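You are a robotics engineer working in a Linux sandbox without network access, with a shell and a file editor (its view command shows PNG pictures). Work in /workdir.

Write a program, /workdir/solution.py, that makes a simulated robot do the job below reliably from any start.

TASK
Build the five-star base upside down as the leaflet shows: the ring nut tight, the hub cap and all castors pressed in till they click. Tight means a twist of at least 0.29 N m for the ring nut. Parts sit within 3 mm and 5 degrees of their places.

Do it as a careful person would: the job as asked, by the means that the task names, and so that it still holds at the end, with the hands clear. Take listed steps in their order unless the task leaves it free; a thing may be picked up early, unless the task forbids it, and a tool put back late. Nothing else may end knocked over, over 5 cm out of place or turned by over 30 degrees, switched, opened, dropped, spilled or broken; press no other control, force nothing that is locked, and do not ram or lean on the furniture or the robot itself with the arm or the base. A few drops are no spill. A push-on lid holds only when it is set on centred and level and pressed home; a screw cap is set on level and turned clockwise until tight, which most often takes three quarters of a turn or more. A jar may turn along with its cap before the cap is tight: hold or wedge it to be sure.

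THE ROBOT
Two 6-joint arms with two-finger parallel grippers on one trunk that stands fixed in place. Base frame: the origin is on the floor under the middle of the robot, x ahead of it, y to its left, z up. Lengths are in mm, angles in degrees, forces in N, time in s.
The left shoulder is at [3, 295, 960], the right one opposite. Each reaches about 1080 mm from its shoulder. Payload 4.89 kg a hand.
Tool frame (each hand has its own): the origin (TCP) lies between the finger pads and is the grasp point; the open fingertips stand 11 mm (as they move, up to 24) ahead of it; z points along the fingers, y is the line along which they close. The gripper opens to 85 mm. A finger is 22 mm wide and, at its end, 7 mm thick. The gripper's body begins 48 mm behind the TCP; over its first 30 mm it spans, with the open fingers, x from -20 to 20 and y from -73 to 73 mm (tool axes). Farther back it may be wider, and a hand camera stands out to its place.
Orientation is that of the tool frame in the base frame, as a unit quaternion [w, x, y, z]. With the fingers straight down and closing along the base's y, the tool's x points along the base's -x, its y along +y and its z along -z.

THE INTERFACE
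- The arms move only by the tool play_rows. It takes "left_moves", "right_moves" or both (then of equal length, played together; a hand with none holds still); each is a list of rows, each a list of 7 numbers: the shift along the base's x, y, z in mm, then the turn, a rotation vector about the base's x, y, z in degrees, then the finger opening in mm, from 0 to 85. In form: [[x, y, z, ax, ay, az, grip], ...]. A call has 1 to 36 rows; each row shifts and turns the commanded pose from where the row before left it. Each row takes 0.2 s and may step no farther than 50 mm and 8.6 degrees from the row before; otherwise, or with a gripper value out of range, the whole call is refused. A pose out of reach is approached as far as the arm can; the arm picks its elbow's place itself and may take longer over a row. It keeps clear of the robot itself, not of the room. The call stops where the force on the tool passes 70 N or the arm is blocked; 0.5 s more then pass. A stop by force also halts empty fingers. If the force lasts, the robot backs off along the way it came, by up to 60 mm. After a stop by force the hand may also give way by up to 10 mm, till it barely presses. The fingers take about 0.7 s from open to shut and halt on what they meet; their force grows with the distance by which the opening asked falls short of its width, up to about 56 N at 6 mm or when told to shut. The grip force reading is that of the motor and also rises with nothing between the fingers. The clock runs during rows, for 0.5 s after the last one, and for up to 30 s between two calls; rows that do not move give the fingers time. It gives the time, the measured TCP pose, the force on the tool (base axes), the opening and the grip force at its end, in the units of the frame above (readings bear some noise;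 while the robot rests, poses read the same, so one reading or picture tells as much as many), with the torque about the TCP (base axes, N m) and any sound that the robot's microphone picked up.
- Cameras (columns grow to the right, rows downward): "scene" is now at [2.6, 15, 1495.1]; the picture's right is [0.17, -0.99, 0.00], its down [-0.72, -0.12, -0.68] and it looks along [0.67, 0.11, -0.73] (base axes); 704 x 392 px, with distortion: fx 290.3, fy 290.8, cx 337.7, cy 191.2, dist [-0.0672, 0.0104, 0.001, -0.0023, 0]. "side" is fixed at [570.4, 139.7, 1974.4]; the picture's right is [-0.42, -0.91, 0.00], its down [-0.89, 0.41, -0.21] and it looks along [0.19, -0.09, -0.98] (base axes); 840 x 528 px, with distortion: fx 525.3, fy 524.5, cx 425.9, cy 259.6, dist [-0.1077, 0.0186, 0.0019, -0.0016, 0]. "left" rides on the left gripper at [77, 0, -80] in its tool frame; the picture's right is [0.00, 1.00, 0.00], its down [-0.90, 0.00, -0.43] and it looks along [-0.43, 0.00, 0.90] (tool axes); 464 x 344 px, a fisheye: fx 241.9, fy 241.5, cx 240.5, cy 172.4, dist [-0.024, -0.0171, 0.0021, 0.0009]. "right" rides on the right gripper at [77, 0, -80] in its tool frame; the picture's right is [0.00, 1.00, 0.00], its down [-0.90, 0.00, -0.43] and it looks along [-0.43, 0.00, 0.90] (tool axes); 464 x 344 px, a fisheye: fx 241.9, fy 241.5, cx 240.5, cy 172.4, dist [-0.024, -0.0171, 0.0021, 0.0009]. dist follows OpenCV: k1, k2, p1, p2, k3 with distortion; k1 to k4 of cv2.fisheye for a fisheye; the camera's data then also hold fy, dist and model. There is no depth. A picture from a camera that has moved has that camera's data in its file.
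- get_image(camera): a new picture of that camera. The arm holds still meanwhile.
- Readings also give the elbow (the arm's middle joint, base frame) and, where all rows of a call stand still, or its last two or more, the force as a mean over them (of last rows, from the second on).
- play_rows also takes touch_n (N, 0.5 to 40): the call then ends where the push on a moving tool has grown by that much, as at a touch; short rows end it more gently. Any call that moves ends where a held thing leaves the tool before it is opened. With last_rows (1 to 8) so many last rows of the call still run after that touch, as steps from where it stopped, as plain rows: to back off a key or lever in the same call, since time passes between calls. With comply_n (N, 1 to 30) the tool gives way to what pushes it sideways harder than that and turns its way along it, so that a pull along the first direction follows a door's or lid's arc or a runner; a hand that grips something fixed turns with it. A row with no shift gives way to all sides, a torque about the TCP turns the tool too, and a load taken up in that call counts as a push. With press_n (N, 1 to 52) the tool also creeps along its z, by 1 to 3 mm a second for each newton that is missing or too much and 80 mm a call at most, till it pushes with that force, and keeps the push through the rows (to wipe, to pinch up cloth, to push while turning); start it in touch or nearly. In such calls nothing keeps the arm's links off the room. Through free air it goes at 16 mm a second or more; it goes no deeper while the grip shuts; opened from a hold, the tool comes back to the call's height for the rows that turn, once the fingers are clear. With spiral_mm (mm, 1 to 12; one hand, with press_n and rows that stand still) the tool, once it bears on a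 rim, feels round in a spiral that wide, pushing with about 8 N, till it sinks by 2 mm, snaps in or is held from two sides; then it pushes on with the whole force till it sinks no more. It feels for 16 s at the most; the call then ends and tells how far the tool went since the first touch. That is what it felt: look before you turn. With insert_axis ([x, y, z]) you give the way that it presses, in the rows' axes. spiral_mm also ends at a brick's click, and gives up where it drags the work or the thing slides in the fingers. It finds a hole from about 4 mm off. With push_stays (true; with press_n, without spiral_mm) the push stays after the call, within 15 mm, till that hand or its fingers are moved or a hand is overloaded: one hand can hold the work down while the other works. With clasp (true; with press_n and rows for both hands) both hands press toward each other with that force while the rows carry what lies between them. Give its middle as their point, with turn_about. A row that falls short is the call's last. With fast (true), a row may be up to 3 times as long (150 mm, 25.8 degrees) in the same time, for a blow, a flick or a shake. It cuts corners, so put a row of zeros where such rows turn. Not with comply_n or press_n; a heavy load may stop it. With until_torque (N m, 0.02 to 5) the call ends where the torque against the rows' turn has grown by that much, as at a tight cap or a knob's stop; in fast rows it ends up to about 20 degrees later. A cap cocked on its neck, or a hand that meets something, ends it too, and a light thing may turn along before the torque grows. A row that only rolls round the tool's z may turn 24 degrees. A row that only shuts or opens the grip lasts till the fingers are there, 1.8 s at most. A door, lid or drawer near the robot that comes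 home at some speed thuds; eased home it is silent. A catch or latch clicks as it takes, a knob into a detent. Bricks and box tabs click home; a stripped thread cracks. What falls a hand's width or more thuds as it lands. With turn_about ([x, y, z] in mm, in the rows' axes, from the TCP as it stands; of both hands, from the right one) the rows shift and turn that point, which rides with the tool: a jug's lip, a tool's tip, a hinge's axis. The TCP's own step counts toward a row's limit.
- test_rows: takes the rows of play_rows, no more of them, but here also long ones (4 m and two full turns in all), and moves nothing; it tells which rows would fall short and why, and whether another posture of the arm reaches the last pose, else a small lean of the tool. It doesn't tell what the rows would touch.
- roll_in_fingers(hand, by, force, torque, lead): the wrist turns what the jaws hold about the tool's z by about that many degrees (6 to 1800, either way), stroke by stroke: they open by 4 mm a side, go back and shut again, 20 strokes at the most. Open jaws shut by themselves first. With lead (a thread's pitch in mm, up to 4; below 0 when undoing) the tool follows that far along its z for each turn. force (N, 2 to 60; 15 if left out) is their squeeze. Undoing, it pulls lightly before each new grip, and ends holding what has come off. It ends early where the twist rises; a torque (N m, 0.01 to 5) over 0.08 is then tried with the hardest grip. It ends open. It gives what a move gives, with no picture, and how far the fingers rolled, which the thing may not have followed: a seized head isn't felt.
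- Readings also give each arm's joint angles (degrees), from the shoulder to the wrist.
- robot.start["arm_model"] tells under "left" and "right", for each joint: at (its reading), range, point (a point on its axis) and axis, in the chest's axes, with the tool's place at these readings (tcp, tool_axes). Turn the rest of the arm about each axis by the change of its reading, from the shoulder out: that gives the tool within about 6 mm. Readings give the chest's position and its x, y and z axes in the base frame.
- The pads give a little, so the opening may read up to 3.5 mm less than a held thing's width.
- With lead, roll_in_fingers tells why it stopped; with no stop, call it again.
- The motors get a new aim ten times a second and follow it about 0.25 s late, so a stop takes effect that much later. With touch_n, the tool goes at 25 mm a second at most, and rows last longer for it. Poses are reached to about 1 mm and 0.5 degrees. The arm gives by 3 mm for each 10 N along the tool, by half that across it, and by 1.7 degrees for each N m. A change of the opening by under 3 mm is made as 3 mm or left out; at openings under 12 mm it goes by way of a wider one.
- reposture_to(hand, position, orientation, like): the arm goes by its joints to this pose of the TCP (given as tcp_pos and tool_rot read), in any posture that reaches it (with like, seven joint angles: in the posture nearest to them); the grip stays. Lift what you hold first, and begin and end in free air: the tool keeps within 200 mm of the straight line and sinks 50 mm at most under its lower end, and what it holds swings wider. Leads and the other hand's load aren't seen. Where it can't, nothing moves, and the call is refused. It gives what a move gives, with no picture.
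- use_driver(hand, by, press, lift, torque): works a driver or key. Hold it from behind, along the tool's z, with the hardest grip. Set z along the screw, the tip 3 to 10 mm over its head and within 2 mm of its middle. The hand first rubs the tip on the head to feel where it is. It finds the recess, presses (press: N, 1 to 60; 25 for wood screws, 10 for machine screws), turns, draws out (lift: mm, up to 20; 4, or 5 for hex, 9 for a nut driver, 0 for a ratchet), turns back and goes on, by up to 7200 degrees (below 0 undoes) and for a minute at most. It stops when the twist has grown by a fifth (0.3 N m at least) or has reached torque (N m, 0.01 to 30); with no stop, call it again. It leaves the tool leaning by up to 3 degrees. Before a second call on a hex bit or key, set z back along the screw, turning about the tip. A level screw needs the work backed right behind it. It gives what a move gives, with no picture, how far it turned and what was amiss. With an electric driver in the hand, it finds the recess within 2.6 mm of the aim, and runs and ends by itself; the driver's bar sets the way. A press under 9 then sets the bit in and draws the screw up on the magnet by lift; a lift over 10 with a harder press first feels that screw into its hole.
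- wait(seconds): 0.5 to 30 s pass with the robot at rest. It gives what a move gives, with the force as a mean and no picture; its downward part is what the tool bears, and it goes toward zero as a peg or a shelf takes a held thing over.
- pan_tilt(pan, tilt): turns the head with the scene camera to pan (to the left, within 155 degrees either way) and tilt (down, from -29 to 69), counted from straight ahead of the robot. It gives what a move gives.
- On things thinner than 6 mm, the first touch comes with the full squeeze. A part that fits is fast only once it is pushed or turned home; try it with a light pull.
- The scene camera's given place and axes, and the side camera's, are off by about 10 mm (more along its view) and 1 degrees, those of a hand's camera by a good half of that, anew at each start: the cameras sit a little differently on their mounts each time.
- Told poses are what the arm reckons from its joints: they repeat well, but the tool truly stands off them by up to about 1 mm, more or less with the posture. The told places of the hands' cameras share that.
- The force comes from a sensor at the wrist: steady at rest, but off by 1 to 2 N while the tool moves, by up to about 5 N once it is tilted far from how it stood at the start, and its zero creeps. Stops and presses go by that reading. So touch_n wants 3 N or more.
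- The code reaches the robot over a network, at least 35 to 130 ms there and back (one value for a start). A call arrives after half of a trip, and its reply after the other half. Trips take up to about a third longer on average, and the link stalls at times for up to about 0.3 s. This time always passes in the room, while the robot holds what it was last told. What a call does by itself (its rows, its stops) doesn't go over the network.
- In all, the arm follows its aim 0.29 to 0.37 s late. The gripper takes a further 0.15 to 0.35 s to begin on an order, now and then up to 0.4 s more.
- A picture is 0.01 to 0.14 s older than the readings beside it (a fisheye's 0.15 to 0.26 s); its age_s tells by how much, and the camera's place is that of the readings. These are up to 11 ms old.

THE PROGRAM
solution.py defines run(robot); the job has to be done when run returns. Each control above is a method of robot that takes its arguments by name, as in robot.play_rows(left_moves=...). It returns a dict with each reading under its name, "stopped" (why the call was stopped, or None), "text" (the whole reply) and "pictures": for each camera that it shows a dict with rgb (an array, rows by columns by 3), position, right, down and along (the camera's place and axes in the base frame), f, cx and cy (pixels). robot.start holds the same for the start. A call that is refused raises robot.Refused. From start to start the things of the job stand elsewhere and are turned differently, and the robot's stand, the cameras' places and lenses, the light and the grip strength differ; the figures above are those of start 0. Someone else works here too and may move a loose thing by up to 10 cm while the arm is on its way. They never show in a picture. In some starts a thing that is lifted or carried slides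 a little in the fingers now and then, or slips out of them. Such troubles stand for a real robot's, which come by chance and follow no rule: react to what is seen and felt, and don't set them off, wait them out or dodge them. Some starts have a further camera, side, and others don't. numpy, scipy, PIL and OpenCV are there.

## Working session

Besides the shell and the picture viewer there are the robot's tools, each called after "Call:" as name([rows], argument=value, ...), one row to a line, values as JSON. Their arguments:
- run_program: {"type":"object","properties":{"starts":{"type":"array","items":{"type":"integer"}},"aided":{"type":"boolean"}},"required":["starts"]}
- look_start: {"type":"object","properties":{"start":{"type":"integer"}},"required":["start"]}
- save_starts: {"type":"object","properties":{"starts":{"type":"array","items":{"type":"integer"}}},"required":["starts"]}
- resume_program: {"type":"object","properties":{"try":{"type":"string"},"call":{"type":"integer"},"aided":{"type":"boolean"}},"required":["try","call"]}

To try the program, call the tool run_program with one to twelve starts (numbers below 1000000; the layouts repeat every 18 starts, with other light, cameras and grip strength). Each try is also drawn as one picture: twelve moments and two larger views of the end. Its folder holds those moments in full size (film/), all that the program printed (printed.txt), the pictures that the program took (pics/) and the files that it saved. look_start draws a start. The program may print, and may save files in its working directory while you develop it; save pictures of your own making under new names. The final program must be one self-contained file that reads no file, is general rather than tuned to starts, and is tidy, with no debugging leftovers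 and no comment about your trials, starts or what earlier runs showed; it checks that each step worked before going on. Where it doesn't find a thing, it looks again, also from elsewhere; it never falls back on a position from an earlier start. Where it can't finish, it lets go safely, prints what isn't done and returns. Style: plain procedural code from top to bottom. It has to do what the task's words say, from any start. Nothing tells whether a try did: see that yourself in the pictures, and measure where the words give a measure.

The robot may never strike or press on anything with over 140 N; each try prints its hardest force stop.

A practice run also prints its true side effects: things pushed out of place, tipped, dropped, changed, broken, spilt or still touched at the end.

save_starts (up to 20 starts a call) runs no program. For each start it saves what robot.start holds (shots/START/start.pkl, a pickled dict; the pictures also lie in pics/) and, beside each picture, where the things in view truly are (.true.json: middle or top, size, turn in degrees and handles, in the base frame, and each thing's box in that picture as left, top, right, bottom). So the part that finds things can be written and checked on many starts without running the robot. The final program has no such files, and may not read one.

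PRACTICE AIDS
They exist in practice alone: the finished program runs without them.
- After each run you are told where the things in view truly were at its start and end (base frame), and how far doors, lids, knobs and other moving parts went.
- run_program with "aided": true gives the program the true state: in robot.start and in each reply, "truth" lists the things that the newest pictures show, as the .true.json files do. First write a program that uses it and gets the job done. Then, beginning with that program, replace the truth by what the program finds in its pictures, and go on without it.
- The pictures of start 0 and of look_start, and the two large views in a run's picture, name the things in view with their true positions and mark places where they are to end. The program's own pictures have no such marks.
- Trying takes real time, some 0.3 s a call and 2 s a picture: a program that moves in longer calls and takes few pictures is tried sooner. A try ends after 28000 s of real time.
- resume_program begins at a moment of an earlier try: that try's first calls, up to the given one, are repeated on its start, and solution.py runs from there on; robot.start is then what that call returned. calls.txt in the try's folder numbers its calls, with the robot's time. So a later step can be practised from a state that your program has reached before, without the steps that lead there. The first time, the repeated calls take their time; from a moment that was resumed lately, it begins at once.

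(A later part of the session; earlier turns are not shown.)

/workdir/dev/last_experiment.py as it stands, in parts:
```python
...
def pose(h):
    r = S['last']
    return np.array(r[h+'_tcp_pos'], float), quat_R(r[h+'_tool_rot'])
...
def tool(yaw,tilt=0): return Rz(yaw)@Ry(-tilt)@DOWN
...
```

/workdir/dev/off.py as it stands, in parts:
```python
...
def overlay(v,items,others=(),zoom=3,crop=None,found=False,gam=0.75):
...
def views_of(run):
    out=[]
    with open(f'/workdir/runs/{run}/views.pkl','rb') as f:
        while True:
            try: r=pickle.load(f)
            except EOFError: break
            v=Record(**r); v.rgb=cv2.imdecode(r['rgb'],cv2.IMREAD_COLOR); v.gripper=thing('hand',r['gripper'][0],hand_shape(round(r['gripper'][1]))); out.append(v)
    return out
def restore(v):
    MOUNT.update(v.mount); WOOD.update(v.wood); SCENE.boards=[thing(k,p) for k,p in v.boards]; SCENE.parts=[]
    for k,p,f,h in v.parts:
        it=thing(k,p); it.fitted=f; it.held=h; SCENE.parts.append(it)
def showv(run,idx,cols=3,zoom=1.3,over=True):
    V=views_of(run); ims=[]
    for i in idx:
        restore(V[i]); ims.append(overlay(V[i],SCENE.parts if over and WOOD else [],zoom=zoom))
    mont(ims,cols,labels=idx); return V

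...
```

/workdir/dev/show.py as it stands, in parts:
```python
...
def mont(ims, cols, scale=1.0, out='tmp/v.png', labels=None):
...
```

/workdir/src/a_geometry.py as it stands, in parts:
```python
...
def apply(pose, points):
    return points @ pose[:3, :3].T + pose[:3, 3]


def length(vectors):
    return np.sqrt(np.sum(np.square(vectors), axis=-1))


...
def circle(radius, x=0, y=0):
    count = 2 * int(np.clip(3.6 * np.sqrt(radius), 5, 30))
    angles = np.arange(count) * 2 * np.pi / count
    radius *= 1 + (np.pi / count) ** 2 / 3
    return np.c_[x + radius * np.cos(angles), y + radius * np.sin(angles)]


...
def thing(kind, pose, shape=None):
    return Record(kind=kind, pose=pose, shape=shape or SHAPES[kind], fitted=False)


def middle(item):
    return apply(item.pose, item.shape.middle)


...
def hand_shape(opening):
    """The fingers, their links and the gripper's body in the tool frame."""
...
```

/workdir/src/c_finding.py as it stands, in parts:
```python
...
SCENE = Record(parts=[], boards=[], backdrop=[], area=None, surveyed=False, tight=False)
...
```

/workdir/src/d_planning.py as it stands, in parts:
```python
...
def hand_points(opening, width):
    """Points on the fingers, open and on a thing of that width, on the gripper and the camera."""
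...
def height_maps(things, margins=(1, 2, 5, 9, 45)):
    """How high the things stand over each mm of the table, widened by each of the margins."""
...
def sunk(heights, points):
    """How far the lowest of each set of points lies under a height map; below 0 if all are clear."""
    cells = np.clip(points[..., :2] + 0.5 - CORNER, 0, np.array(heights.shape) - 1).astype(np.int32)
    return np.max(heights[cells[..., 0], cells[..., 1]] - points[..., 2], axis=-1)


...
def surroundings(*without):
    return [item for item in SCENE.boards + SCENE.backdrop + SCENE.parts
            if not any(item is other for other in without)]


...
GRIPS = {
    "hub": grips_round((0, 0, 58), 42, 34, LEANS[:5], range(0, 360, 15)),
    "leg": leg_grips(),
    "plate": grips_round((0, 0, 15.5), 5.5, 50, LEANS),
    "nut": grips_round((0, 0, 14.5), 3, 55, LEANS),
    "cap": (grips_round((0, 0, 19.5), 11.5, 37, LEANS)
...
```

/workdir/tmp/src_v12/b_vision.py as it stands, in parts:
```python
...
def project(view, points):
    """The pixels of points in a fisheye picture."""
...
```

```bash
cd /workdir; cat dev/off.py; for s in 24 26 37 39; do echo == $s; ls runs/013_start$s; grep -E "MISHAP|DROP|GIVEN|calibrated|pinch" runs/013_start$s/log.txt | cut -c1-170; done
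```

```text
import os; os.environ["OMP_NUM_THREADS"]=os.environ["OPENBLAS_NUM_THREADS"]="1"
import glob,pickle,sys,time,cv2; cv2.setNumThreads(1)
for f in sorted(glob.glob('/workdir/src/[a-y]_*.py')): exec(compile(open(f).read(),f,'exec'))
sys.path.insert(0,'/workdir/dev')
from show import mont
from scipy.spatial.transform import Rotation as Rot
np.set_printoptions(suppress=True,linewidth=200,precision=2)
def qR(q): return Rot.from_quat([q[1],q[2],q[3],q[0]]).as_matrix()
def load(run):
    out=[]
    for name,h,r in pickle.load(open(glob.glob(f'/workdir/runs/{run}/shots.pkl')[0],'rb')):
        v=new_view(h,r['pictures'][h],frame(r[h+'_tcp_pos'],qR(r[h+'_tool_rot'])),r[h+'_gripper_width']); v.name=name; v.truth=r.get('truth',[]); out.append(v)
    return out
def overlay(v,items,others=(),zoom=3,crop=None,found=False,gam=0.75):
    im=cv2.resize((255*(v.rgb/255.)**gam).astype(np.uint8),None,fx=zoom,fy=zoom,interpolation=cv2.INTER_CUBIC)
    for it in items:
        l=outline(v,it,list(others) or items)
        if not len(l.points): continue
        for p,w in zip(project(v,apply(it.pose,l.points)),l.weight):
            cv2.circle(im,tuple(int(x) for x in np.round((p+0.5)*zoom-0.5)),1,(255,0,0) if w==1 else (0,255,0),-1)
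    if crop:
        c=(project(v,middle(items[0]))*zoom).astype(int); im=cv2.getRectSubPix(im,(crop,crop),(float(c[0]),float(c[1])))
    return im
def mountvec(h): return np.r_[MOUNT[h][:3,3],turn_vector(MOUNT[h][:3,:3])]
def say(it): return '%s %s z%s yaw %.1f'%(it.kind,middle(it).round(1),it.pose[:3,2].round(2),heading(it.pose[:3,0]))
def truehub(V): 
    t=[t for v in V for t in v.truth if 'hub' in t['name']][0]; return thing('hub',frame([*t['centre'][:2],740],turn(Z,t['yaw']+90)))
def usecal(s):
    c=pickle.load(open('/workdir/tmp/cal.pkl','rb'))[s]; MOUNT.update(c[0]); WOOD.update(c[1])

import json
def truths(s):
    T={}
    for f in glob.glob(f'/workdir/shots/{s}/pics/*.true.json'):
        d=json.load(open(f))
        for t in (d if isinstance(d,list) else d['things']): T[(t['name'],tuple(t['centre']))]=t
    return list(T.values())
def boxcentre(it):
    c=apply(it.pose,it.shape.corners); return (c.min(0)+c.max(0))/2

def views_of(run):
    out=[]
    with open(f'/workdir/runs/{run}/views.pkl','rb') as f:
        while True:
            try: r=pickle.load(f)
            except EOFError: break
            v=Record(**r); v.rgb=cv2.imdecode(r['rgb'],cv2.IMREAD_COLOR); v.gripper=thing('hand',r['gripper'][0],hand_shape(round(r['gripper'][1]))); out.append(v)
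    return out
def restore(v):
    MOUNT.update(v.mount); WOOD.update(v.wood); SCENE.boards=[thing(k,p) for k,p in v.boards]; SCENE.parts=[]
    for k,p,f,h in v.parts:
        it=thing(k,p); it.fitted=f; it.held=h; SCENE.parts.append(it)
def showv(run,idx,cols=3,zoom=1.3,over=True):
    V=views_of(run); ims=[]
    for i in idx:
        restore(V[i]); ims.append(overlay(V[i],SCENE.parts if over and WOOD else [],zoom=zoom))
    mont(ims,cols,labels=idx); return V

VERBOSE=False
def trace(*w):
    if VERBOSE: print(*w)
def survey_views(s):
    if s<12:
        V=load(f'007_start{s}'); usecal(s); return [v for v in V if v.name=='survey']
    V=views_of(f'010_start{s}'); restore(V[17]); SCENE.parts=[]; return V[:8]
== 24
calls.txt
film
film.png
log.txt
pics
printed.txt
solution.py
views.pkl
  34.7 calibrated right 4 0.09 hub [866.7 145.6 776.7] z[-0.  0.  1.] yaw 21.0 [-2.2  2.8  0.6] [0.6 0.9 3.4]
  34.7 MISHAP the hub isn't seen clearly | finding the parts
  73.4 calibrated right 4 0.86 hub [820.3 158.3 776.7] z[-0. -0.  1.] yaw 17.5 [ 1.2 -1.2  3.8] [-0.1  0.1 -0.5]
  89.5 calibrated left 4 0.88 hub [818.9 157.3 776.7] z[-0. -0.  1.] yaw 17.5 [-4.8 -0.7  4.5] [-0.3  0.  -0. ]
 183.7 DROP leg 2 18
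 186.4 MISHAP injected drop of the leg | fitting 5 leg(s)
 362.4 DROP leg 5 35
 365.5 MISHAP injected drop of the leg | fitting 1 leg(s)
 456.4 DROP plate 5 24
 459.4 MISHAP injected drop of the plate | fitting 1 plate(s)
 544.0 DROP nut 11 14
 547.7 MISHAP injected drop of the nut | fitting 1 nut(s)
 645.2 DROP cap 10 18
 649.1 MISHAP injected drop of the cap | fitting 1 cap(s)
 768.3 DROP bush 6 9
 771.2 MISHAP injected drop of the bush | fitting 5 bush(s)
 846.1 DROP bush 5 20
 849.1 MISHAP injected drop of the bush | fitting 4 bush(s)
 975.2 DROP bush 9 25
 978.9 MISHAP injected drop of the bush | fitting 2 bush(s)
1162.1 DROP bush 8 18
1165.7 MISHAP injected drop of the bush | fitting 1 bush(s)
1287.4 DROP castor 6 29
1290.5 MISHAP injected drop of the castor | fitting 5 castor(s)
1429.3 DROP castor 2 7
1431.8 MISHAP injected drop of the castor | fitting 4 castor(s)
1520.0 MISHAP the fingers met something on their way down | fitting 4 castor(s)
1579.4 MISHAP the fingers met something on their way down | fitting 4 castor(s)
1626.3 pinch False 2.1 right 53 castor [638.6 157.5 760.7] z[ 0.87  0.49 -0.01] yaw -60.5
1742.5 DROP castor 8 28
1746.1 MISHAP injected drop of the castor | fitting 3 castor(s)
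1895.6 MISHAP the fingers met something on their way down | fitting 2 castor(s)
1949.7 MISHAP the fingers met something on their way down | fitting 2 castor(s)
1990.9 pinch False 2.5 left 53 castor [641.  159.6 760.5] z[ 0.87  0.49 -0.01] yaw -60.4
== 26
calls.txt
film
film.png
log.txt
pics
printed.txt
solution.py
views.pkl
  35.4 calibrated right 4 0.16 hub [776.1 229.3 776.7] z[0. 0. 1.] yaw 2.1 [  3.5   9.8 -20.9] [ 1.2 -1.1 -1.5]
  35.4 MISHAP the hub isn't seen clearly | finding the parts
  74.8 calibrated right 4 0.84 hub [747.6 267.9 776.7] z[-0. -0.  1.] yaw 20.5 [2.5 3.9 3.7] [ 0.6  0.  -0.1]
  90.2 calibrated left 4 0.85 hub [747.5 266.6 776.7] z[-0. -0.  1.] yaw 20.6 [-2.2  0.   1.6] [ 0.  -0.  -0.5]
 130.3 DROP hub 5 8
 133.0 MISHAP injected drop of the hub | fitting 1 hub(s)
 247.3 DROP leg 8 21
 250.8 MISHAP injected drop of the leg | fitting 4 leg(s)
 367.7 DROP leg 3 27
 370.2 MISHAP injected drop of the leg | fitting 2 leg(s)
 456.8 DROP leg 4 14
 459.5 MISHAP injected drop of the leg | fitting 1 leg(s)
== 37
calls.txt
film
film.png
log.txt
pics
printed.txt
solution.py
views.pkl
  34.2 calibrated right 4 0.84 hub [813.8 195.5 776.7] z[-0. -0.  1.] yaw 15.6 [-0.9  8.3 -6.8] [-0.6 -0.1  0.2]
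  49.9 calibrated left 4 0.87 hub [813.5 195.9 776.7] z[-0. -0.  1.] yaw 15.8 [-2.3  3.4 -3.2] [-0.3 -0.4 -0.2]
 273.9 DROP plate 9 25
 277.6 MISHAP injected drop of the plate | fitting 1 plate(s)
 375.9 DROP nut 5 24
 378.8 MISHAP injected drop of the nut | fitting 1 nut(s)
 463.3 DROP cap 9 22
 466.9 MISHAP injected drop of the cap | fitting 1 cap(s)
 581.0 DROP bush 3 24
 583.5 MISHAP injected drop of the bush | fitting 5 bush(s)
 723.2 DROP bush 4 19
 725.9 MISHAP injected drop of the bush | fitting 2 bush(s)
 791.6 pinch False 2.2 left 24 bush [687.8 -23.5 748.5] z[0.05 0.98 0.18] yaw 177.0
 817.8 pinch False 2.2 left 24 bush [828.3 304.7 748.4] z[-0.98  0.04  0.19] yaw -92.4
 909.5 pinch False 3.8 right 29 bush [ 666.3 -239.4  759.4] z[-0.44  0.88  0.2 ] yaw -153.5
 944.9 pinch False 2.2 right 24 bush [719.8  17.7 747.6] z[0.05 0.98 0.18] yaw 177.1
 960.8 DROP bush 5 13
 964.0 MISHAP injected drop of the bush | fitting 1 bush(s)
1106.4 DROP castor 11 28
1110.5 MISHAP injected drop of the castor | fitting 5 castor(s)
1315.1 DROP castor 6 17
1318.2 MISHAP injected drop of the castor | fitting 3 castor(s)
1447.5 pinch False 12.7 left 10 castor [817.  -27.7 764.1] z[ 0.81 -0.46  0.36] yaw 153.5
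1462.8 DROP castor 3 21
1465.7 MISHAP injected drop of the castor | fitting 2 castor(s)
1603.0 MISHAP the part wasn't between the fingers | fitting 1 castor(s)
1668.7 MISHAP the fingers met something on their way down | fitting 1 castor(s)
1714.7 pinch False 2.2 right 52 castor [805.8 -11.2 760.9] z[ 0.38 -0.93  0.  ] yaw 22.3
1730.7 MISHAP the part wasn't between the fingers | fitting 1 castor(s)
1792.0 MISHAP the fingers met something on their way down | fitting 1 castor(s)
1792.0 GIVEN UP fitting 1 castor(s)
== 39
calls.txt
film
film.png
log.txt
pics
printed.txt
solution.py
views.pkl
  37.3 calibrated right 4 0.82 hub [803.7 267.3 776.7] z[ 0. -0.  1.] yaw 7.8 [ 0.1 -1.9 18.7] [-0.3 -0.1  0.8]
  54.0 calibrated left 4 0.86 hub [804.  267.6 776.7] z[-0. -0.  1.] yaw 8.3 [-1.9 -3.8 -7.5] [-0.4  0.5  0.2]
  92.3 MISHAP the hub slipped out of the fingers | fitting 1 hub(s)
 192.7 DROP leg 10 20
 196.8 MISHAP injected drop of the leg | fitting 5 leg(s)
 411.0 DROP plate 7 24
 414.4 MISHAP injected drop of the plate | fitting 1 plate(s)
 505.8 DROP nut 6 16
 509.0 MISHAP injected drop of the nut | fitting 1 nut(s)
 597.2 DROP cap 4 20
 600.1 MISHAP injected drop of the cap | fitting 1 cap(s)
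 719.2 DROP bush 8 17
 722.8 MISHAP injected drop of the bush | fitting 4 bush(s)
 814.2 DROP bush 9 15
 818.0 MISHAP injected drop of the bush | fitting 3 bush(s)
 919.0 DROP bush 2 22
 921.5 MISHAP injected drop of the bush | fitting 2 bush(s)
1051.0 DROP bush 9 22
1054.9 MISHAP injected drop of the bush | fitting 1 bush(s)
1120.7 pinch False inf left 22 bush [621.4 229.  753.6] z[ 0. -0. -1.] yaw -0.4
1120.7 MISHAP there is no way to take the bush to its place | fitting 1 bush(s)
1196.0 pinch False inf left 22 bush [621.5 229.  753.6] z[ 0. -0. -1.] yaw -0.4
1196.0 MISHAP there is no way to take the bush to its place | fitting 1 bush(s)
1264.8 pinch False inf left 22 bush [621.2 228.9 753.6] z[ 0. -0. -1.] yaw -0.4
1264.8 MISHAP there is no way to take the bush to its place | fitting 1 bush(s)
1332.5 pinch False inf left 22 bush [621.3 229.  753.6] z[ 0. -0. -1.] yaw -0.1
1332.5 MISHAP there is no way to take the bush to its place | fitting 1 bush(s)
1332.5 GIVEN UP fitting 1 bush(s)
1396.6 DROP castor 8 27
1400.2 MISHAP injected drop of the castor | fitting 4 castor(s)
1547.5 DROP castor 3 16
1550.1 MISHAP injected drop of the castor | fitting 2 castor(s)
1608.1 MISHAP the part wasn't between the fingers | fitting 2 castor(s)
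1674.0 MISHAP the part wasn't between the fingers | fitting 2 castor(s)
1720.5 pinch False 2.8 right 54 castor [ 655.2 -292.9  775.8] z[ 0.15 -0.99  0.06] yaw -172.4
1733.7 MISHAP the castor slipped out of the fingers | fitting 2 castor(s)
1913.9 DROP castor 7 10
1917.2 MISHAP injected drop of the castor | fitting 1 castor(s)
```

```bash
cd /workdir; awk '$1>455' runs/013_start26/log.txt | grep -vE "^ *[0-9.]+    \. " | cut -c1-170 | head -120
```

```text
 456.8 DROP leg 4 14
 459.5 MISHAP injected drop of the leg | fitting 1 leg(s)
 463.8    view 85 left
 466.1    view 86 left
 468.1    view 87 left
 470.5    view 88 left
 472.6    view 89 left
 478.9    view 90 right
 482.8    view 91 right
 484.9    view 92 right
 487.4    view 93 right
 489.4    view 94 right
 489.4 base 0.84 11 moved [-0.6  0.3  0. ] [ 0.   0.  -0.1]
 489.4    check 0.82 plate [877.8 759.3 757.9] z[ 0. -0.  1.] yaw 3.7
 489.4    check 0.79 leg [828.2 272.8 754.9] z[ 0. -0.  1.] yaw -2.2
 489.4    check 0.81 leg [729.8 150.2 754.9] z[ 0. -0.  1.] yaw -74.8
 489.4    check 0.83 leg [588.9 362.5 755. ] z[-0. -0.  1.] yaw 141.8
 489.4    check 0.63 castor [633.9  24.  760.8] z[-0.  1. -0.] yaw 0.1
 489.4    check 0.73 castor [ 587.1 -102.   770.5] z[ 0.64 -0.77  0.01] yaw -140.5
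 489.4    check 0.59 castor [803.4 -13.  766.1] z[ 1.    0.02 -0.02] yaw -88.6
 489.4    check 0.59 castor [ 571.4 -318.5  770.6] z[-1.   -0.04 -0.01] yaw 92.0
 489.4    check 0.67 castor [855.9  30.6 760.9] z[ 0.94 -0.33 -0.01] yaw -109.1
 489.4    check 0.91 nut [878.  642.2 757.9] z[ 0. -0.  1.] yaw 7.4
 489.4    check 0.8 bush [ 548.8 -177.5  753.6] z[-0. -0.  1.] yaw -0.5
 489.4    check 0.81 bush [ 738.  -252.2  762.6] z[-0.  0.  1.] yaw -0.0
 489.4    check 0.82 bush [ 592.9 -149.6  762.6] z[-0. -0.  1.] yaw 0.1
 489.4    check 0.79 bush [558.3   2.1 753.6] z[-0. -0.  1.] yaw -1.0
 489.4    check 0.49 bush [ 857.5 -311.9  750.4] z[ 0.96 -0.19  0.2 ] yaw 79.0
 489.4    check 0.85 cap [855.3 458.1 750.5] z[0. 0. 1.] yaw -1.7
 489.4    check 0.67 leg [565.3 195.1 756.2] z[ 0.03 -0.03  1.  ] yaw -146.6
 489.4    search 0 0.8 leg [581.8 205.1 755. ] z[ 0. -0.  1.] yaw -146.4
 489.4    search 0 0.42 leg [733.1 458.2 748.2] z[-0.04 -0.   -1.  ] yaw 22.1
 489.4    search 0 0.32 leg [984.  874.8 783.2] z[ 0.01 -0.98 -0.18] yaw 177.0
 489.4    search 0 0.0 leg [689.8 234.8 753.8] z[-0.  0.  1.] yaw 11.7
 489.4    search 0 0.04 leg [479.6 241.9 752.2] z[ 0. -0.  1.] yaw -49.7
 489.4    search 0 0.07 leg [500.8 100.2 751.1] z[0. 0. 1.] yaw -96.4
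 489.4    search 0 0.07 leg [491.9  73.4 752.3] z[ 0.01 -0.    1.  ] yaw -85.2
 489.4    search 0 0.06 leg [486.8 113.8 754.3] z[ 0. -0.  1.] yaw 99.5
 489.4 stock {'hub': 1, 'plate': 1, 'leg': 5, 'castor': 5, 'nut': 1, 'bush': 5, 'cap': 1}
 489.4 choice left 1.3 True 0 leg [581.8 205.1 755. ] z[ 0. -0.  1.] yaw -146.4
 512.3    view 95 left
 515.0    view 96 left
 515.0 inspect 0.87 leg [582.6 204.5 754.9] z[0. 0. 1.] yaw -146.4 moved [ 0.8 -0.6 -0. ] [-0.  0. -0.]
 515.0 choice left 1.3 True 0 leg [582.6 204.5 754.9] z[0. 0. 1.] yaw -146.4
 523.6    view 97 left
 523.6 hold 0.94 moved [0.1 0.3 0.6] [ 0.1 -0.2 -0. ]
 523.6 base 0.85 11 moved [ 0.7 -0.7 -0. ] [ 0. -0.  0.]
 523.6 carrier 0.99 moved [0.  0.2 0. ] [0. 0. 0.]
 529.6 left -0.4 [0.3 0.1]
 534.2    view 98 left
 534.2 base 0.84 11 moved [ 0.3  0.2 -0. ] [ 0. -0. -0.]
 534.2 confirm 0.98 moved [-0.2  0.5 -0.9] [-0.1  0.3  0.1]
 534.2 choice left 21.6 False 106 leg [733.1 458.2 748.2] z[-0.04 -0.   -1.  ] yaw 22.1
 538.9    view 99 left
 541.5    view 100 left
 541.5 inspect 0.35 leg [733.3 456.6 746.7] z[ 0.01 -0.08 -1.  ] yaw 21.8 moved [-0.8 -0.1 -3.3] [-4.3 -2.8 -0.1]
 544.8    view 101 left
 547.0    view 102 left
 547.0    search 0 0.34 leg [735.6 457.9 744.5] z[ 0.03 -0.04 -1.  ] yaw 22.0
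 547.0    search 0 0.04 leg [577.6 408.4 749.9] z[0. 0. 1.] yaw -166.5
 547.0    search 0 0.0 leg [671.3 398.6 754.7] z[-0. -0.  1.] yaw 60.0
 547.0    search 0 0.0 leg [731.  485.  755.4] z[-0. -0.  1.] yaw -136.0
 547.0    search 0 0.01 leg [647.  335.5 754.6] z[-0.   -0.01  1.  ] yaw 91.8
 547.0    search 0 0.0 leg [655.  357.6 756.1] z[-0. -0.  1.] yaw 76.9
 547.0    search 0 0.0 leg [754.6 450.1 753.9] z[ 0. -0.  1.] yaw -14.6
 547.0 choice left 21.6 False 106 leg [735.6 457.9 744.5] z[ 0.03 -0.04 -1.  ] yaw 22.0
 553.9    view 103 left
 556.7    view 104 left
 556.7 inspect 0.4 leg [731.9 456.1 746.5] z[ 0.03 -0.08 -1.  ] yaw 21.9 moved [-3.7 -1.   3.6] [-2.5  0.  -0.1]
 556.7 choice left 21.6 False 106 leg [731.9 456.1 746.5] z[ 0.03 -0.08 -1.  ] yaw 21.9
 572.2 choice left 10.9 False 88 leg [806.8 368.9 756.1] z[-0. -1. -0.] yaw -0.1
 577.3    view 105 left
 579.9    view 106 left
 579.9 inspect 0.27 leg [813.1 355.1 760.8] z[ 0.03  1.   -0.  ] yaw -1.5 moved [  6.1 -41.1  10.5] [179.7  -2.5  -5.1]
 583.2    view 107 left
 585.4    view 108 left
 585.4    search 0 0.46 leg [810.4 356.8 746. ] z[ 0.   -0.02 -1.  ] yaw -0.8
 585.4    search 0 0.0 leg [712.7 353.3 755.4] z[-0. -0.  1.] yaw 22.8
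 585.4    search 0 0.01 leg [734.9 280.9 756.4] z[ 0. -0.  1.] yaw 70.4
 585.4    search 0 0.07 leg [731.5 243.  756.5] z[ 0. -0.  1.] yaw 104.3
 585.4    search 0 0.04 leg [681.6 273.7 753.6] z[-0.  0.  1.] yaw 134.6
 585.4    search 0 0.0 leg [776.3 301.2 755.3] z[-0.  0.  1.] yaw 150.9
 585.4    search 0 0.0 leg [808.2 302.8 753.6] z[-0. -0.  1.] yaw -141.5
 585.4 choice left 21.6 False 106 leg [810.4 356.8 746. ] z[ 0.   -0.02 -1.  ] yaw -0.8
 592.4    view 109 left
 595.0    view 110 left
 595.0 inspect 0.39 leg [809.6 356.5 746.8] z[-0.01 -0.05 -1.  ] yaw -0.7 moved [-0.6  0.1  1.7] [-2.   0.5  0.1]
 595.0 choice left 21.6 False 106 leg [809.6 356.5 746.8] z[-0.01 -0.05 -1.  ] yaw -0.7
 609.8 choice left 10.9 False 88 leg [807.  369.  756.1] z[ 0. -1. -0.] yaw 0.0
 615.0    view 111 left
 617.4    view 112 left
 617.4 inspect 0.33 leg [806.6 353.8 747.3] z[-0.04 -0.01 -1.  ] yaw -0.2 moved [  0.2 -29.5   9.7] [89.3  1.5 -1.8]
 620.8    view 113 left
 623.1    view 114 left
 623.1    search 0 0.47 leg [807.9 353.6 746.7] z[ 0.   -0.04 -1.  ] yaw -0.2
 623.1    search 0 0.08 leg [731.8 241.6 754.4] z[-0.  0.  1.] yaw 104.2
 623.1    search 0 0.02 leg [703.5 282.3 754.1] z[ 0. -0.  1.] yaw 116.9
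 623.1    search 0 0.01 leg [703.2 290.8 754.3] z[ 0. -0.  1.] yaw -62.5
 623.1    search 0 0.0 leg [652.7 315.  754.7] z[-0. -0.  1.] yaw 66.5
 623.1    search 0 0.0 leg [771.6 291.6 754.3] z[0. 0. 1.] yaw 152.6
 623.1    search 0 0.02 leg [964.2 391.  757. ] z[ 0. -0.  1.] yaw -166.3
 623.1 choice left 21.6 False 106 leg [807.9 353.6 746.7] z[ 0.   -0.04 -1.  ] yaw -0.2
 630.1    view 115 left
 632.7    view 116 left
 632.7 inspect 0.42 leg [806.4 353.1 748.2] z[-0.01 -0.06 -1.  ] yaw -0.2 moved [-1.3 -0.   2.8] [-1.5  0.7 -0. ]
 632.7 choice left 21.6 False 106 leg [806.4 353.1 748.2] z[-0.01 -0.06 -1.  ] yaw -0.2
 647.3 choice left 10.9 False 88 leg [806.9 368.2 756.1] z[ 0. -1. -0.] yaw 0.2
 652.5    view 117 left
 654.9    view 118 left
 654.9 inspect 0.23 leg [808.5 355.6 750.1] z[ 0.02  1.   -0.01] yaw -1.0 moved [  1.5 -40.5  -0.8] [179.1  -1.3  -4.4]
 658.4    view 119 left
 660.6    view 120 left
 660.6    search 0 0.51 leg [808.3 357.7 746.5] z[ 0.   -0.01 -1.  ] yaw -1.4
 660.6 choice left 21.6 False 106 leg [808.3 357.7 746.5] z[ 0.   -0.01 -1.  ] yaw -1.4
 665.9    view 121 left
 668.5    view 122 left
 668.5 inspect 0.37 leg [806.4 357.4 747.1] z[-0.02 -0.04 -1.  ] yaw -1.2 moved [-1.6 -0.2  2. ] [-1.8  0.9  0.2]
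 668.5 choice left 21.6 False 106 leg [806.4 357.4 747.1] z[-0.02 -0.04 -1.  ] yaw -1.2
 684.0 choice left 10.9 False 88 leg [807.1 368.5 756.1] z[ 0. -1. -0.] yaw 0.2
 689.3    view 123 left
```

```bash
cd /workdir; cat dev/show.py; cat tmp/u1.py; python3 - <<'E'
exec(open('dev/off.py').read())
showv('013_start24',[0,1,2,3,4,5,6,7,8,9,10,11],4,0.9)
E
```

```text
import sys, pickle, numpy as np, cv2, glob
from PIL import Image
def mont(ims, cols, scale=1.0, out='tmp/v.png', labels=None):
    ims=[cv2.resize(i,None,fx=scale,fy=scale,interpolation=cv2.INTER_CUBIC) if scale!=1 else i.copy() for i in ims]
    H=max(i.shape[0] for i in ims); W=max(i.shape[1] for i in ims)
    o=[]
    for k,i in enumerate(ims):
        if i.ndim==2: i=np.dstack([i]*3)
        c=np.zeros((H,W,3),np.uint8); c[:i.shape[0],:i.shape[1]]=np.clip(i,0,255)
        cv2.putText(c,str(labels[k] if labels else k),(4,16),0,0.55,(255,255,0),1,cv2.LINE_AA)
        o.append(c)
    while len(o)%cols: o.append(np.zeros((H,W,3),np.uint8))
    Image.fromarray(np.vstack([np.hstack(o[i:i+cols]) for i in range(0,len(o),cols)])).save(out)
if __name__=='__main__':
    run=sys.argv[1]; cols=int(sys.argv[2]); sc=float(sys.argv[3])
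    fs=sorted(glob.glob(f'runs/{run}*/pics/*.png'))
    fs=[f for f in fs if not f.split('/')[-1].startswith('000')]
    if len(sys.argv)>4:
        idx=[int(a) for a in sys.argv[4:]]
        fs=[f for f in fs if int(f.split('/')[-1].split('_')[0]) in idx]
    mont([np.array(Image.open(f).convert('RGB')) for f in fs],cols,sc,labels=[f.split('/')[-1][:-4] for f in fs])
exec(open('dev/off.py').read())
run=sys.argv[1]; idx=[int(a) for a in sys.argv[2:]]
V=views_of(run); ims=[]
for i in idx:
    restore(V[i]); ims.append(overlay(V[i],SCENE.parts,zoom=2))
mont(ims,2,labels=idx)
```

View /workdir/tmp/v.png

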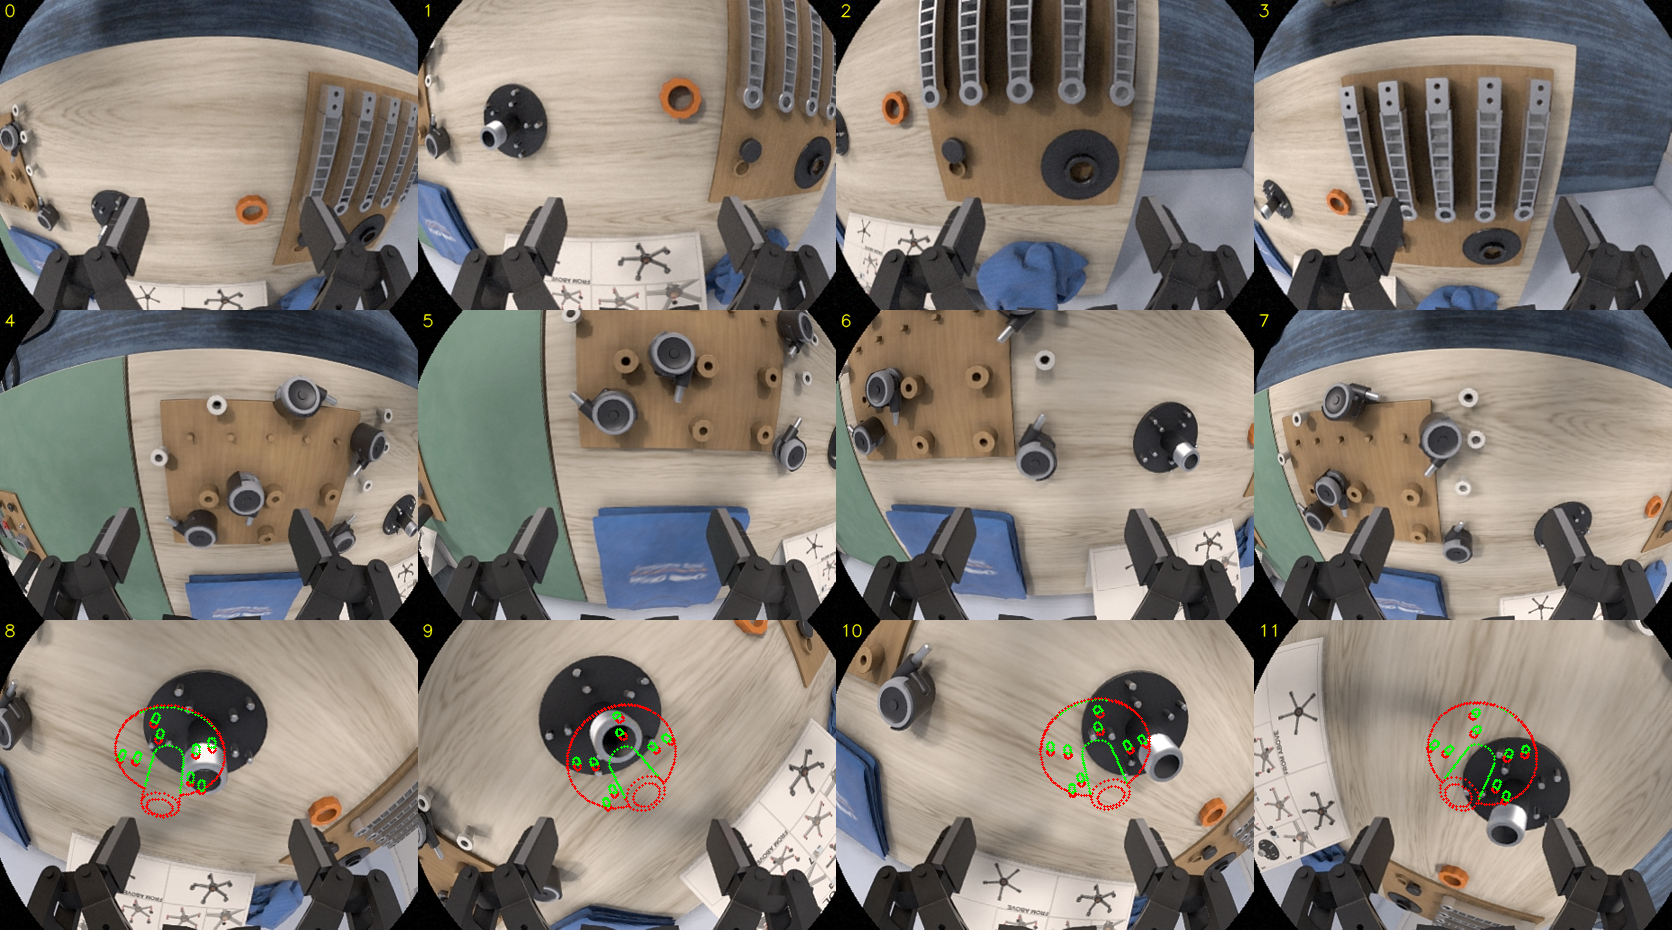

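```bash
cd /workdir; python3 - <<'E'
exec(open('dev/off.py').read())
showv('013_start26',[99,100,103,104,105,106,107,108,109,110,111,112],4,0.95,over=False)
E
awk '$1>556 && $1<585' runs/013_start26/log.txt | cut -c1-170
```

```text
 556.7    . l 10 [741.7 459.7 813.3] lean 0 roll 0 F [ 0.5 -0.4 -0.5] Mz 0.01 w 84.8  
 556.7    view 104 left
 556.7 inspect 0.4 leg [731.9 456.1 746.5] z[ 0.03 -0.08 -1.  ] yaw 21.9 moved [-3.7 -1.   3.6] [-2.5  0.  -0.1]
 556.7 choice left 21.6 False 106 leg [731.9 456.1 746.5] z[ 0.03 -0.08 -1.  ] yaw 21.9
 561.0    . l 5 [730.8 458.1 794.2] lean 5 roll 5 F [ 0.3 -0.3 -1. ] Mz 0.02 w 40.8  
 562.9    . l 6 touch_=5 [730.5 458.  772.7] lean 5 roll 5 F [-0.1 -0.1 -0.7] Mz 0.02 w 40.5  
 564.4    . l 1 [730.6 458.  773.6] lean 5 roll 5 F [-0.8 -0.3  1.2] Mz 0.02 w 28.4  
 567.9    . l 14 [806.6 392.  796.8] lean 55 roll -36 F [-1.1 -0.4 -2.9] Mz 0.19 w 28.1  
 570.0    . l 7 touch_=5 [806.2 391.1 775.4] lean 55 roll -36 F [-1.5 -0.2 -3.1] Mz 0.23 w 28.1  
 571.3    . l 1 [806.2 391.1 775.4] lean 55 roll -36 F [-1.7 -0.3 -1.3] Mz 0.25 w 40.0  
 572.2    . l 1 [805.8 411.1 790.1] lean 55 roll -38 F [-1.4 -0.5 -1.2] Mz 0.21 w 40.0  
 572.2 choice left 10.9 False 88 leg [806.8 368.9 756.1] z[-0. -1. -0.] yaw -0.1
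 577.3    . l 16 [807.9 371.  833.5] lean 0 roll 39 F [ 0.4 -0.3 -0.7] Mz 0.02 w 84.8  
 577.3    view 105 left
 579.9    . l 9 [812.7 369.1 825.4] lean 0 roll -7 F [ 0.3 -0.4 -0.6] Mz 0.02 w 84.8  
 579.9    view 106 left
 579.9 inspect 0.27 leg [813.1 355.1 760.8] z[ 0.03  1.   -0.  ] yaw -1.5 moved [  6.1 -41.1  10.5] [179.7  -2.5  -5.1]
 583.2    . l 8 [770.2 331.9 946.7] lean 1 roll 41 F [ 0.4 -0.1 -0.9] Mz 0.02 w 84.8  
 583.2    view 107 left
```

View /workdir/tmp/v.png

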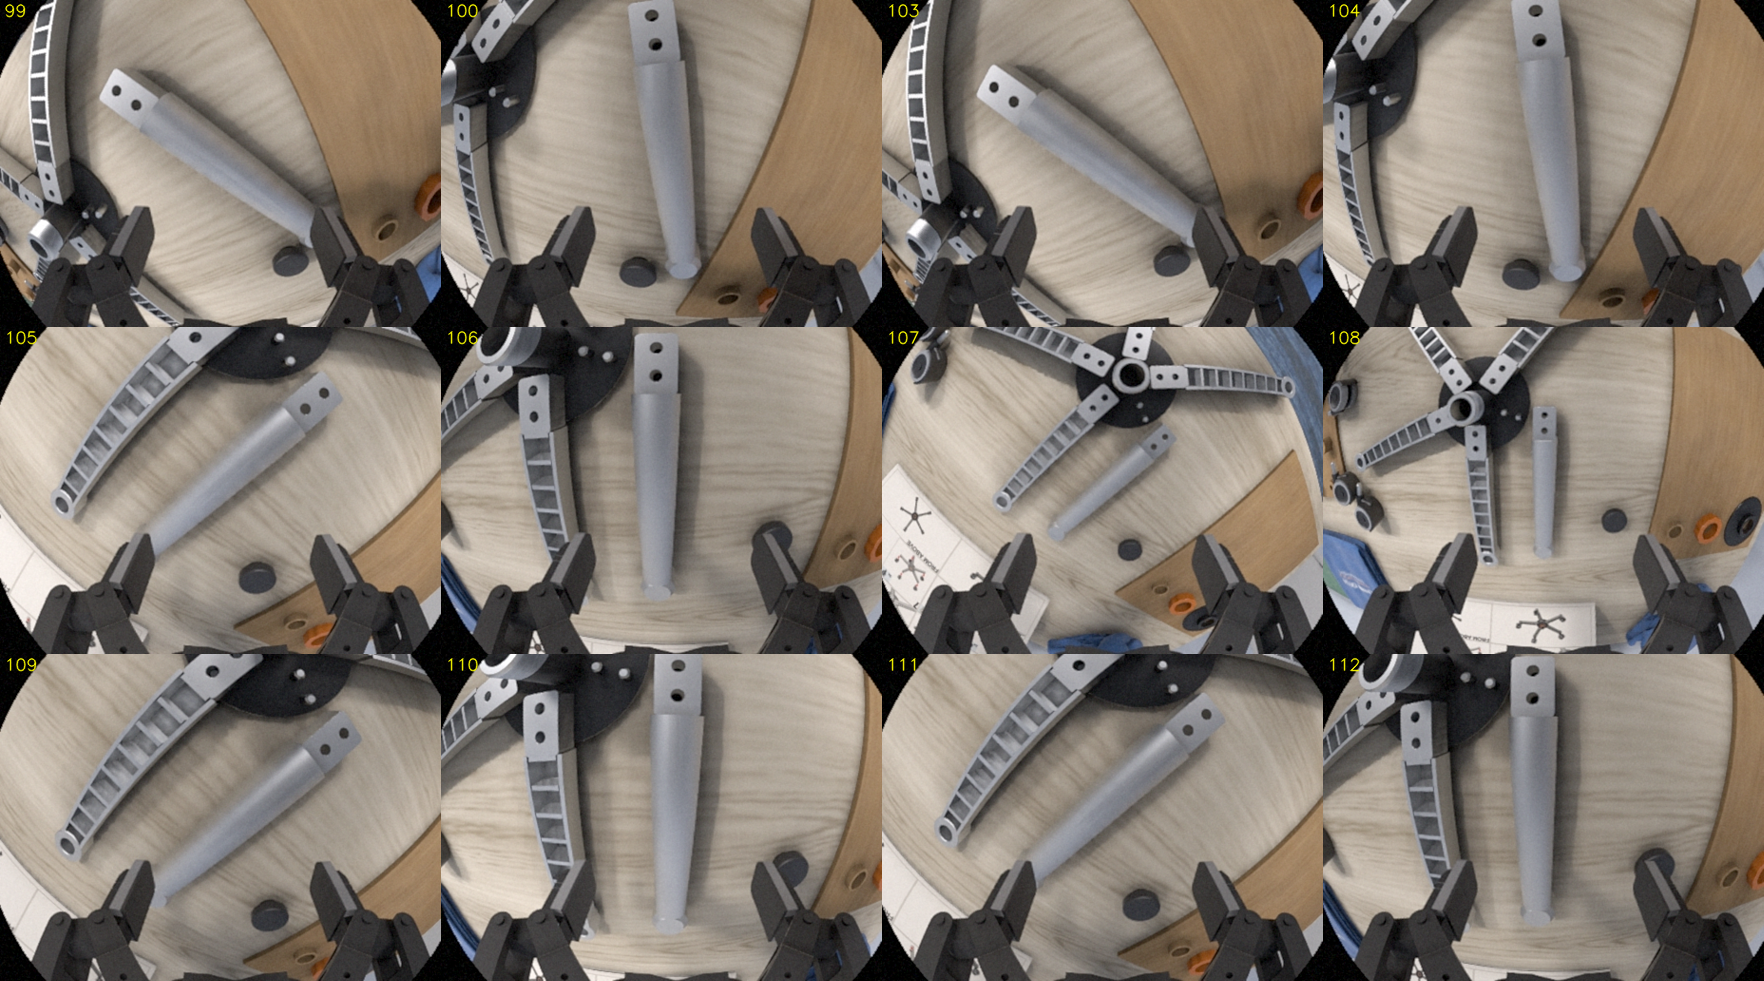

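```bash
cd /workdir; awk '$1>1495 && $1<1660' runs/013_start24/log.txt | grep -vE "check|search|stock" | grep -vE "\. [lr] [0-9]+ \[.* w 8[45]" | cut -c1-170 | head -70; echo; awk '$1>1875 && $1<1900' runs/013_start24/log.txt | grep -vE "check|search|stock" | cut -c1-170
```

```text
1495.6    . r 7 [640.6 155.6 787. ] lean 0 roll -6 F [ 0.7  1.8 -1.2] Mz 0.02 w 54.4  
1497.8    . r 7 touch_=5 [641.5 155.8 771.2] lean 0 roll -6 F [1.  1.8 0.4] Mz 0.03 w 54.4 the force on the tool changed by as much 
1499.1    . r 1 [641.5 155.8 771.2] lean 0 roll -6 F [ 0.7  1.5 -0.1] Mz 0.02 w 64.8  
1500.0    . r 1 [641.1 155.7 795.7] lean 0 roll -6 F [ 1.1  1.9 -0.8] Mz 0.01 w 64.8  
1500.0 choice left 4.0 True 14 castor [640.3 157.3 761.5] z[0.87 0.5  0.  ] yaw -59.9
1506.1    . r 17 [ 559.6 -559.1  999.7] lean 0 roll 31 F [ 0.9  2.  -0.8] Mz 0.02 w 64.8  
1509.2    view 246 left
1511.6    view 247 left
1511.6 inspect 0.66 castor [638.8 157.5 760.7] z[ 0.87  0.5  -0.  ] yaw -60.1 moved [-1.6  0.2 -0.8] [-0.3  0.1 -0.2]
1511.6 choice left 6.8 True 14 castor [638.8 157.5 760.7] z[ 0.87  0.5  -0.  ] yaw -60.1
1516.1    . l 11 [644.4 159.5 807.6] lean 45 roll 24 F [ 0.5 -1.9  0.6] Mz -0.27 w 65.2  
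1518.7    . l 10 touch_=5 [644.5 158.  776.5] lean 45 roll 25 F [ 0.3 -2.   0.5] Mz -0.24 w 65.2 the force on the tool changed by as much 
1520.0    . l 4 touch_=5 [644.3 159.1 775.6] lean 45 roll 25 F [-0.4 -2.2  1.5] Mz -0.26 w 65.2 the force on the tool changed by as much 
1520.0 MISHAP the fingers met something on their way down | fitting 4 castor(s)
1521.8    . l 5 [644.4 159.  845.6] lean 46 roll 24 F [ 0.  -1.8  0.5] Mz -0.21 w 65.2  
1524.3    view 248 left
1526.3    view 249 left
1528.6    view 250 left
1531.0    view 251 left
1533.0    view 252 left
1539.4    view 253 right
1542.2    view 254 right
1544.3    view 255 right
1546.9    view 256 right
1549.1    view 257 right
1549.1 base 0.74 11 moved [ 0.1  0.  -0. ] [ 0.  0. -0.]
1549.1 choice right 10.0 False 120 castor [638.3 157.8 759.7] z[ 0.87  0.5  -0.  ] yaw -60.2
1564.1    view 258 right
1566.5    view 259 right
1566.5 inspect 0.65 castor [640.  158.5 760.6] z[ 0.87  0.49 -0.  ] yaw -60.5 moved [1.7 0.7 1. ] [-0.3 -0.1 -0.3]
1566.5 choice left 6.7 True 14 castor [640.  158.5 760.6] z[ 0.87  0.49 -0.  ] yaw -60.5
1575.5    . l 14 [644.9 160.  807.2] lean 45 roll 24 F [ 0.  -2.4  1. ] Mz -0.28 w 65.2  
1578.1    . l 10 touch_=5 [645.6 159.8 777.3] lean 45 roll 24 F [-0.8 -2.5  1.6] Mz -0.25 w 65.2 the force on the tool changed by as much 
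1579.4    . l 4 touch_=5 [645.8 159.9 776.9] lean 45 roll 24 F [-2.8 -3.   2.6] Mz -0.2 w 65.2 the force on the tool changed by as much 
1579.4 MISHAP the fingers met something on their way down | fitting 4 castor(s)
1581.1    . l 5 [645.8 160.2 847.1] lean 45 roll 24 F [ 0.4 -2.3  0.3] Mz -0.27 w 65.2  
1584.3    view 260 left
1586.7    view 261 left
1588.9    view 262 left
1591.4    view 263 left
1593.4    view 264 left
1599.6    view 265 right
1603.2    view 266 right
1605.4    view 267 right
1607.9    view 268 right
1609.9    view 269 right
1609.9 base 0.78 11 moved [ 0.  -0.1 -0. ] [-0.   0.   0.1]
1609.9 choice left 4.0 True 14 castor [639.2 158.5 761. ] z[0.87 0.5  0.03] yaw -60.3
1623.7    view 270 left
1626.3    view 271 left
1626.3 inspect 0.68 castor [638.6 157.5 760.7] z[ 0.87  0.49 -0.01] yaw -60.5 moved [-0.6 -1.  -0.3] [-2.1  1.1 -0.2]
1626.3 choice left 6.8 True 14 castor [638.6 157.5 760.7] z[ 0.87  0.49 -0.01] yaw -60.5
1626.3 pinch False 2.1 right 53 castor [638.6 157.5 760.7] z[ 0.87  0.49 -0.01] yaw -60.5
1637.9    . r 17 [636.5 157.9 805.9] lean 0 roll 24 F [1.2 1.7 0.2] Mz 0.02 w 64.1  
1639.8    . r 6 touch_=5 [637.5 158.6 783. ] lean 0 roll 24 F [0.8 2.  0.4] Mz 0.03 w 64.1  
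1641.9    . r 1 [637.7 158.5 783.5] lean 0 roll 24 F [0.7 2.  0.1] Mz 0.03 w 50.4  
1645.2    . r 11 [639.3 157.4 808.9] lean 0 roll -5 F [ 0.9  1.8 -1.4] Mz 0.01 w 50.4  
1647.8    . r 11 touch_=5 [639.7 157.4 783.5] lean 0 roll -5 F [1.2 1.8 0.4] Mz 0.02 w 50.4 the force on the tool changed by as much 
1649.0    . r 1 [639.7 157.4 783.4] lean 0 roll -5 F [0.9 1.7 0. ] Mz 0.02 w 64.1  
1649.9    . r 1 [639.1 157.2 808. ] lean 0 roll -5 F [ 0.9  1.8 -1.2] Mz 0.01 w 64.1  
1649.9 choice left 4.0 True 14 castor [640.  156.2 761.5] z[ 1.   -0.01 -0.  ] yaw -90.5
1655.8    . r 17 [ 559.7 -560.3 1000.1] lean 0 roll 31 F [ 0.9  1.9 -0.3] Mz 0.03 w 64.1  
1659.0    view 272 left

1876.1    . r 1 [641.3 156.  770.4] lean 0 roll -5 F [ 0.6  2.3 -0.3] Mz 0.03 w 64.8  
1877.0    . r 1 [640.9 155.9 795.6] lean 0 roll -5 F [ 1.1  2.3 -1. ] Mz 0.01 w 64.8  
1877.0 choice left 4.0 True 14 castor [640.  157.5 761.5] z[ 0.87  0.5  -0.  ] yaw -60.2
1882.0    . r 17 [ 560.1 -560.3  999.4] lean 0 roll 31 F [ 0.7  2.6 -0.5] Mz 0.03 w 64.8  
1885.1    . l 12 [641.8 157.7 839.8] lean 0 roll -3 F [-0.2 -0.2  0.9] Mz 0.03 w 84.8  
1885.1    view 298 left
1887.5    . l 8 [644.8 159.9 830.3] lean 0 roll 42 F [ 0.4 -1.1  0.9] Mz 0.0 w 84.8  
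1887.5    view 299 left
1887.5 inspect 0.67 castor [639.9 158.5 760.2] z[ 0.87  0.49 -0.01] yaw -60.7 moved [-0.   0.9 -1.3] [-0.9  0.1 -0.6]
1887.5 choice left 6.8 True 14 castor [639.9 158.5 760.2] z[ 0.87  0.49 -0.01] yaw -60.7
1892.0    . l 11 [645.7 160.2 808.4] lean 45 roll 23 F [ 0.8 -2.5  1.6] Mz -0.3 w 64.8  
1894.4    . l 10 touch_=5 [645.8 159.2 778.9] lean 45 roll 23 F [ 0.4 -2.1  0.5] Mz -0.26 w 64.8 the force on the tool changed by as much 
1895.6    . l 4 touch_=5 [644.3 160.4 777.9] lean 45 roll 24 F [-1.  -3.6  1.7] Mz -0.35 w 64.8 the force on the tool changed by as much 
1895.6 MISHAP the fingers met something on their way down | fitting 2 castor(s)
1897.3    . l 5 [644.7 160.4 848.9] lean 46 roll 24 F [ 0.2 -2.7  0.1] Mz -0.34 w 64.8  
1899.9    . l 9 [719.4 164.4 994.6] lean 0 roll 40 F [ 0.4 -0.1  0.5] Mz -0.01 w 84.8  
1899.9    view 300 left
```

```bash
cd /workdir; python3 - <<'E'
exec(open('dev/off.py').read())
V=views_of('013_start24')
v=V[247]; restore(v)
c=[p for p in SCENE.parts if p.kind=='castor' and length(middle(p)[:2]-(640,157))<20][0]
g=GRIPS['castor'][14]; tool=c.pose@g.pose
print(tool[:3,3], tool[:3,:3], g.opening, g.width)
pts=apply(tool,hand_points(g.opening,g.opening))
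hm=height_maps(surroundings(c))
for m in (1,2,5,9): print(m, sunk(hm[m],pts))
print('lowest',pts[np.argsort(pts[:,2])[:6]])
for i,gg in enumerate(GRIPS['castor'][:20]): print(i, gg.price, gg.width, gg.pose[:3,3], gg.pose[:3,2])
hand=thing('hand',tool,hand_shape(g.opening))
ims=[]
for i in (246,247,248,249,256,257):
    restore(V[i]); im=overlay(V[i],SCENE.parts,zoom=1.5)
    for p in project(V[i],pts): cv2.circle(im,tuple(int(x) for x in (p*1.5)),2,(0,255,255),-1)
    ims.append(im)
mont(ims,3)
E
```

```text
[645.82 158.49 766.84] [[-0.61 -0.5  -0.61]
 [-0.35  0.87 -0.35]
 [ 0.71 -0.   -0.71]] 65 54
1 -3.9397104313923137
2 -3.9397104313923137
5 -3.9397104313923137
9 -1.1112833067571728
lowest [[621.51 190.64 746.36]
 [621.51 190.64 746.36]
 [625.27 184.15 746.36]
 [625.27 184.15 746.36]
 [657.85 127.9  746.36]
 [657.85 127.9  746.36]]
0 0 44 [0.   0.   6.89] [ 0.  0. -1.]
1 0 44 [ 1.78 -0.    6.66] [-0.26  0.   -0.97]
2 0 44 [ 3.45 -0.    5.97] [-0.5   0.   -0.87]
3 0 44 [ 4.87 -0.    4.87] [-0.71  0.   -0.71]
4 2 44 [-1.78  0.    6.66] [ 0.26 -0.   -0.97]
5 2 44 [-3.45  0.    5.97] [ 0.5  -0.   -0.87]
6 2 44 [-4.87  0.    4.87] [ 0.71 -0.   -0.71]
7 4 44 [0.   0.   6.89] [ 0.  0. -1.]
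8 4 44 [-1.78  0.    6.66] [ 0.26  0.   -0.97]
9 4 44 [1.78 0.   6.66] [-0.26  0.   -0.97]
10 4 44 [-3.45  0.    5.97] [ 0.5   0.   -0.87]
11 4 44 [3.45 0.   5.97] [-0.5   0.   -0.87]
12 4 44 [-4.87  0.    4.87] [ 0.71  0.   -0.71]
13 4 44 [4.87 0.   4.87] [-0.71  0.   -0.71]
14 0 54 [ 1.7  -5.34  5.34] [ 0.    0.71 -0.71]
15 0 54 [1.7  5.34 5.34] [ 0.   -0.71 -0.71]
16 2 54 [1.7  5.34 5.34] [-0.   -0.71 -0.71]
17 2 54 [ 1.7  -5.34  5.34] [-0.    0.71 -0.71]
18 3 44 [12.47  0.    7.2 ] [-0.87  0.   -0.5 ]
19 3 44 [12.47  0.    7.2 ] [-0.87  0.   -0.5 ]
```

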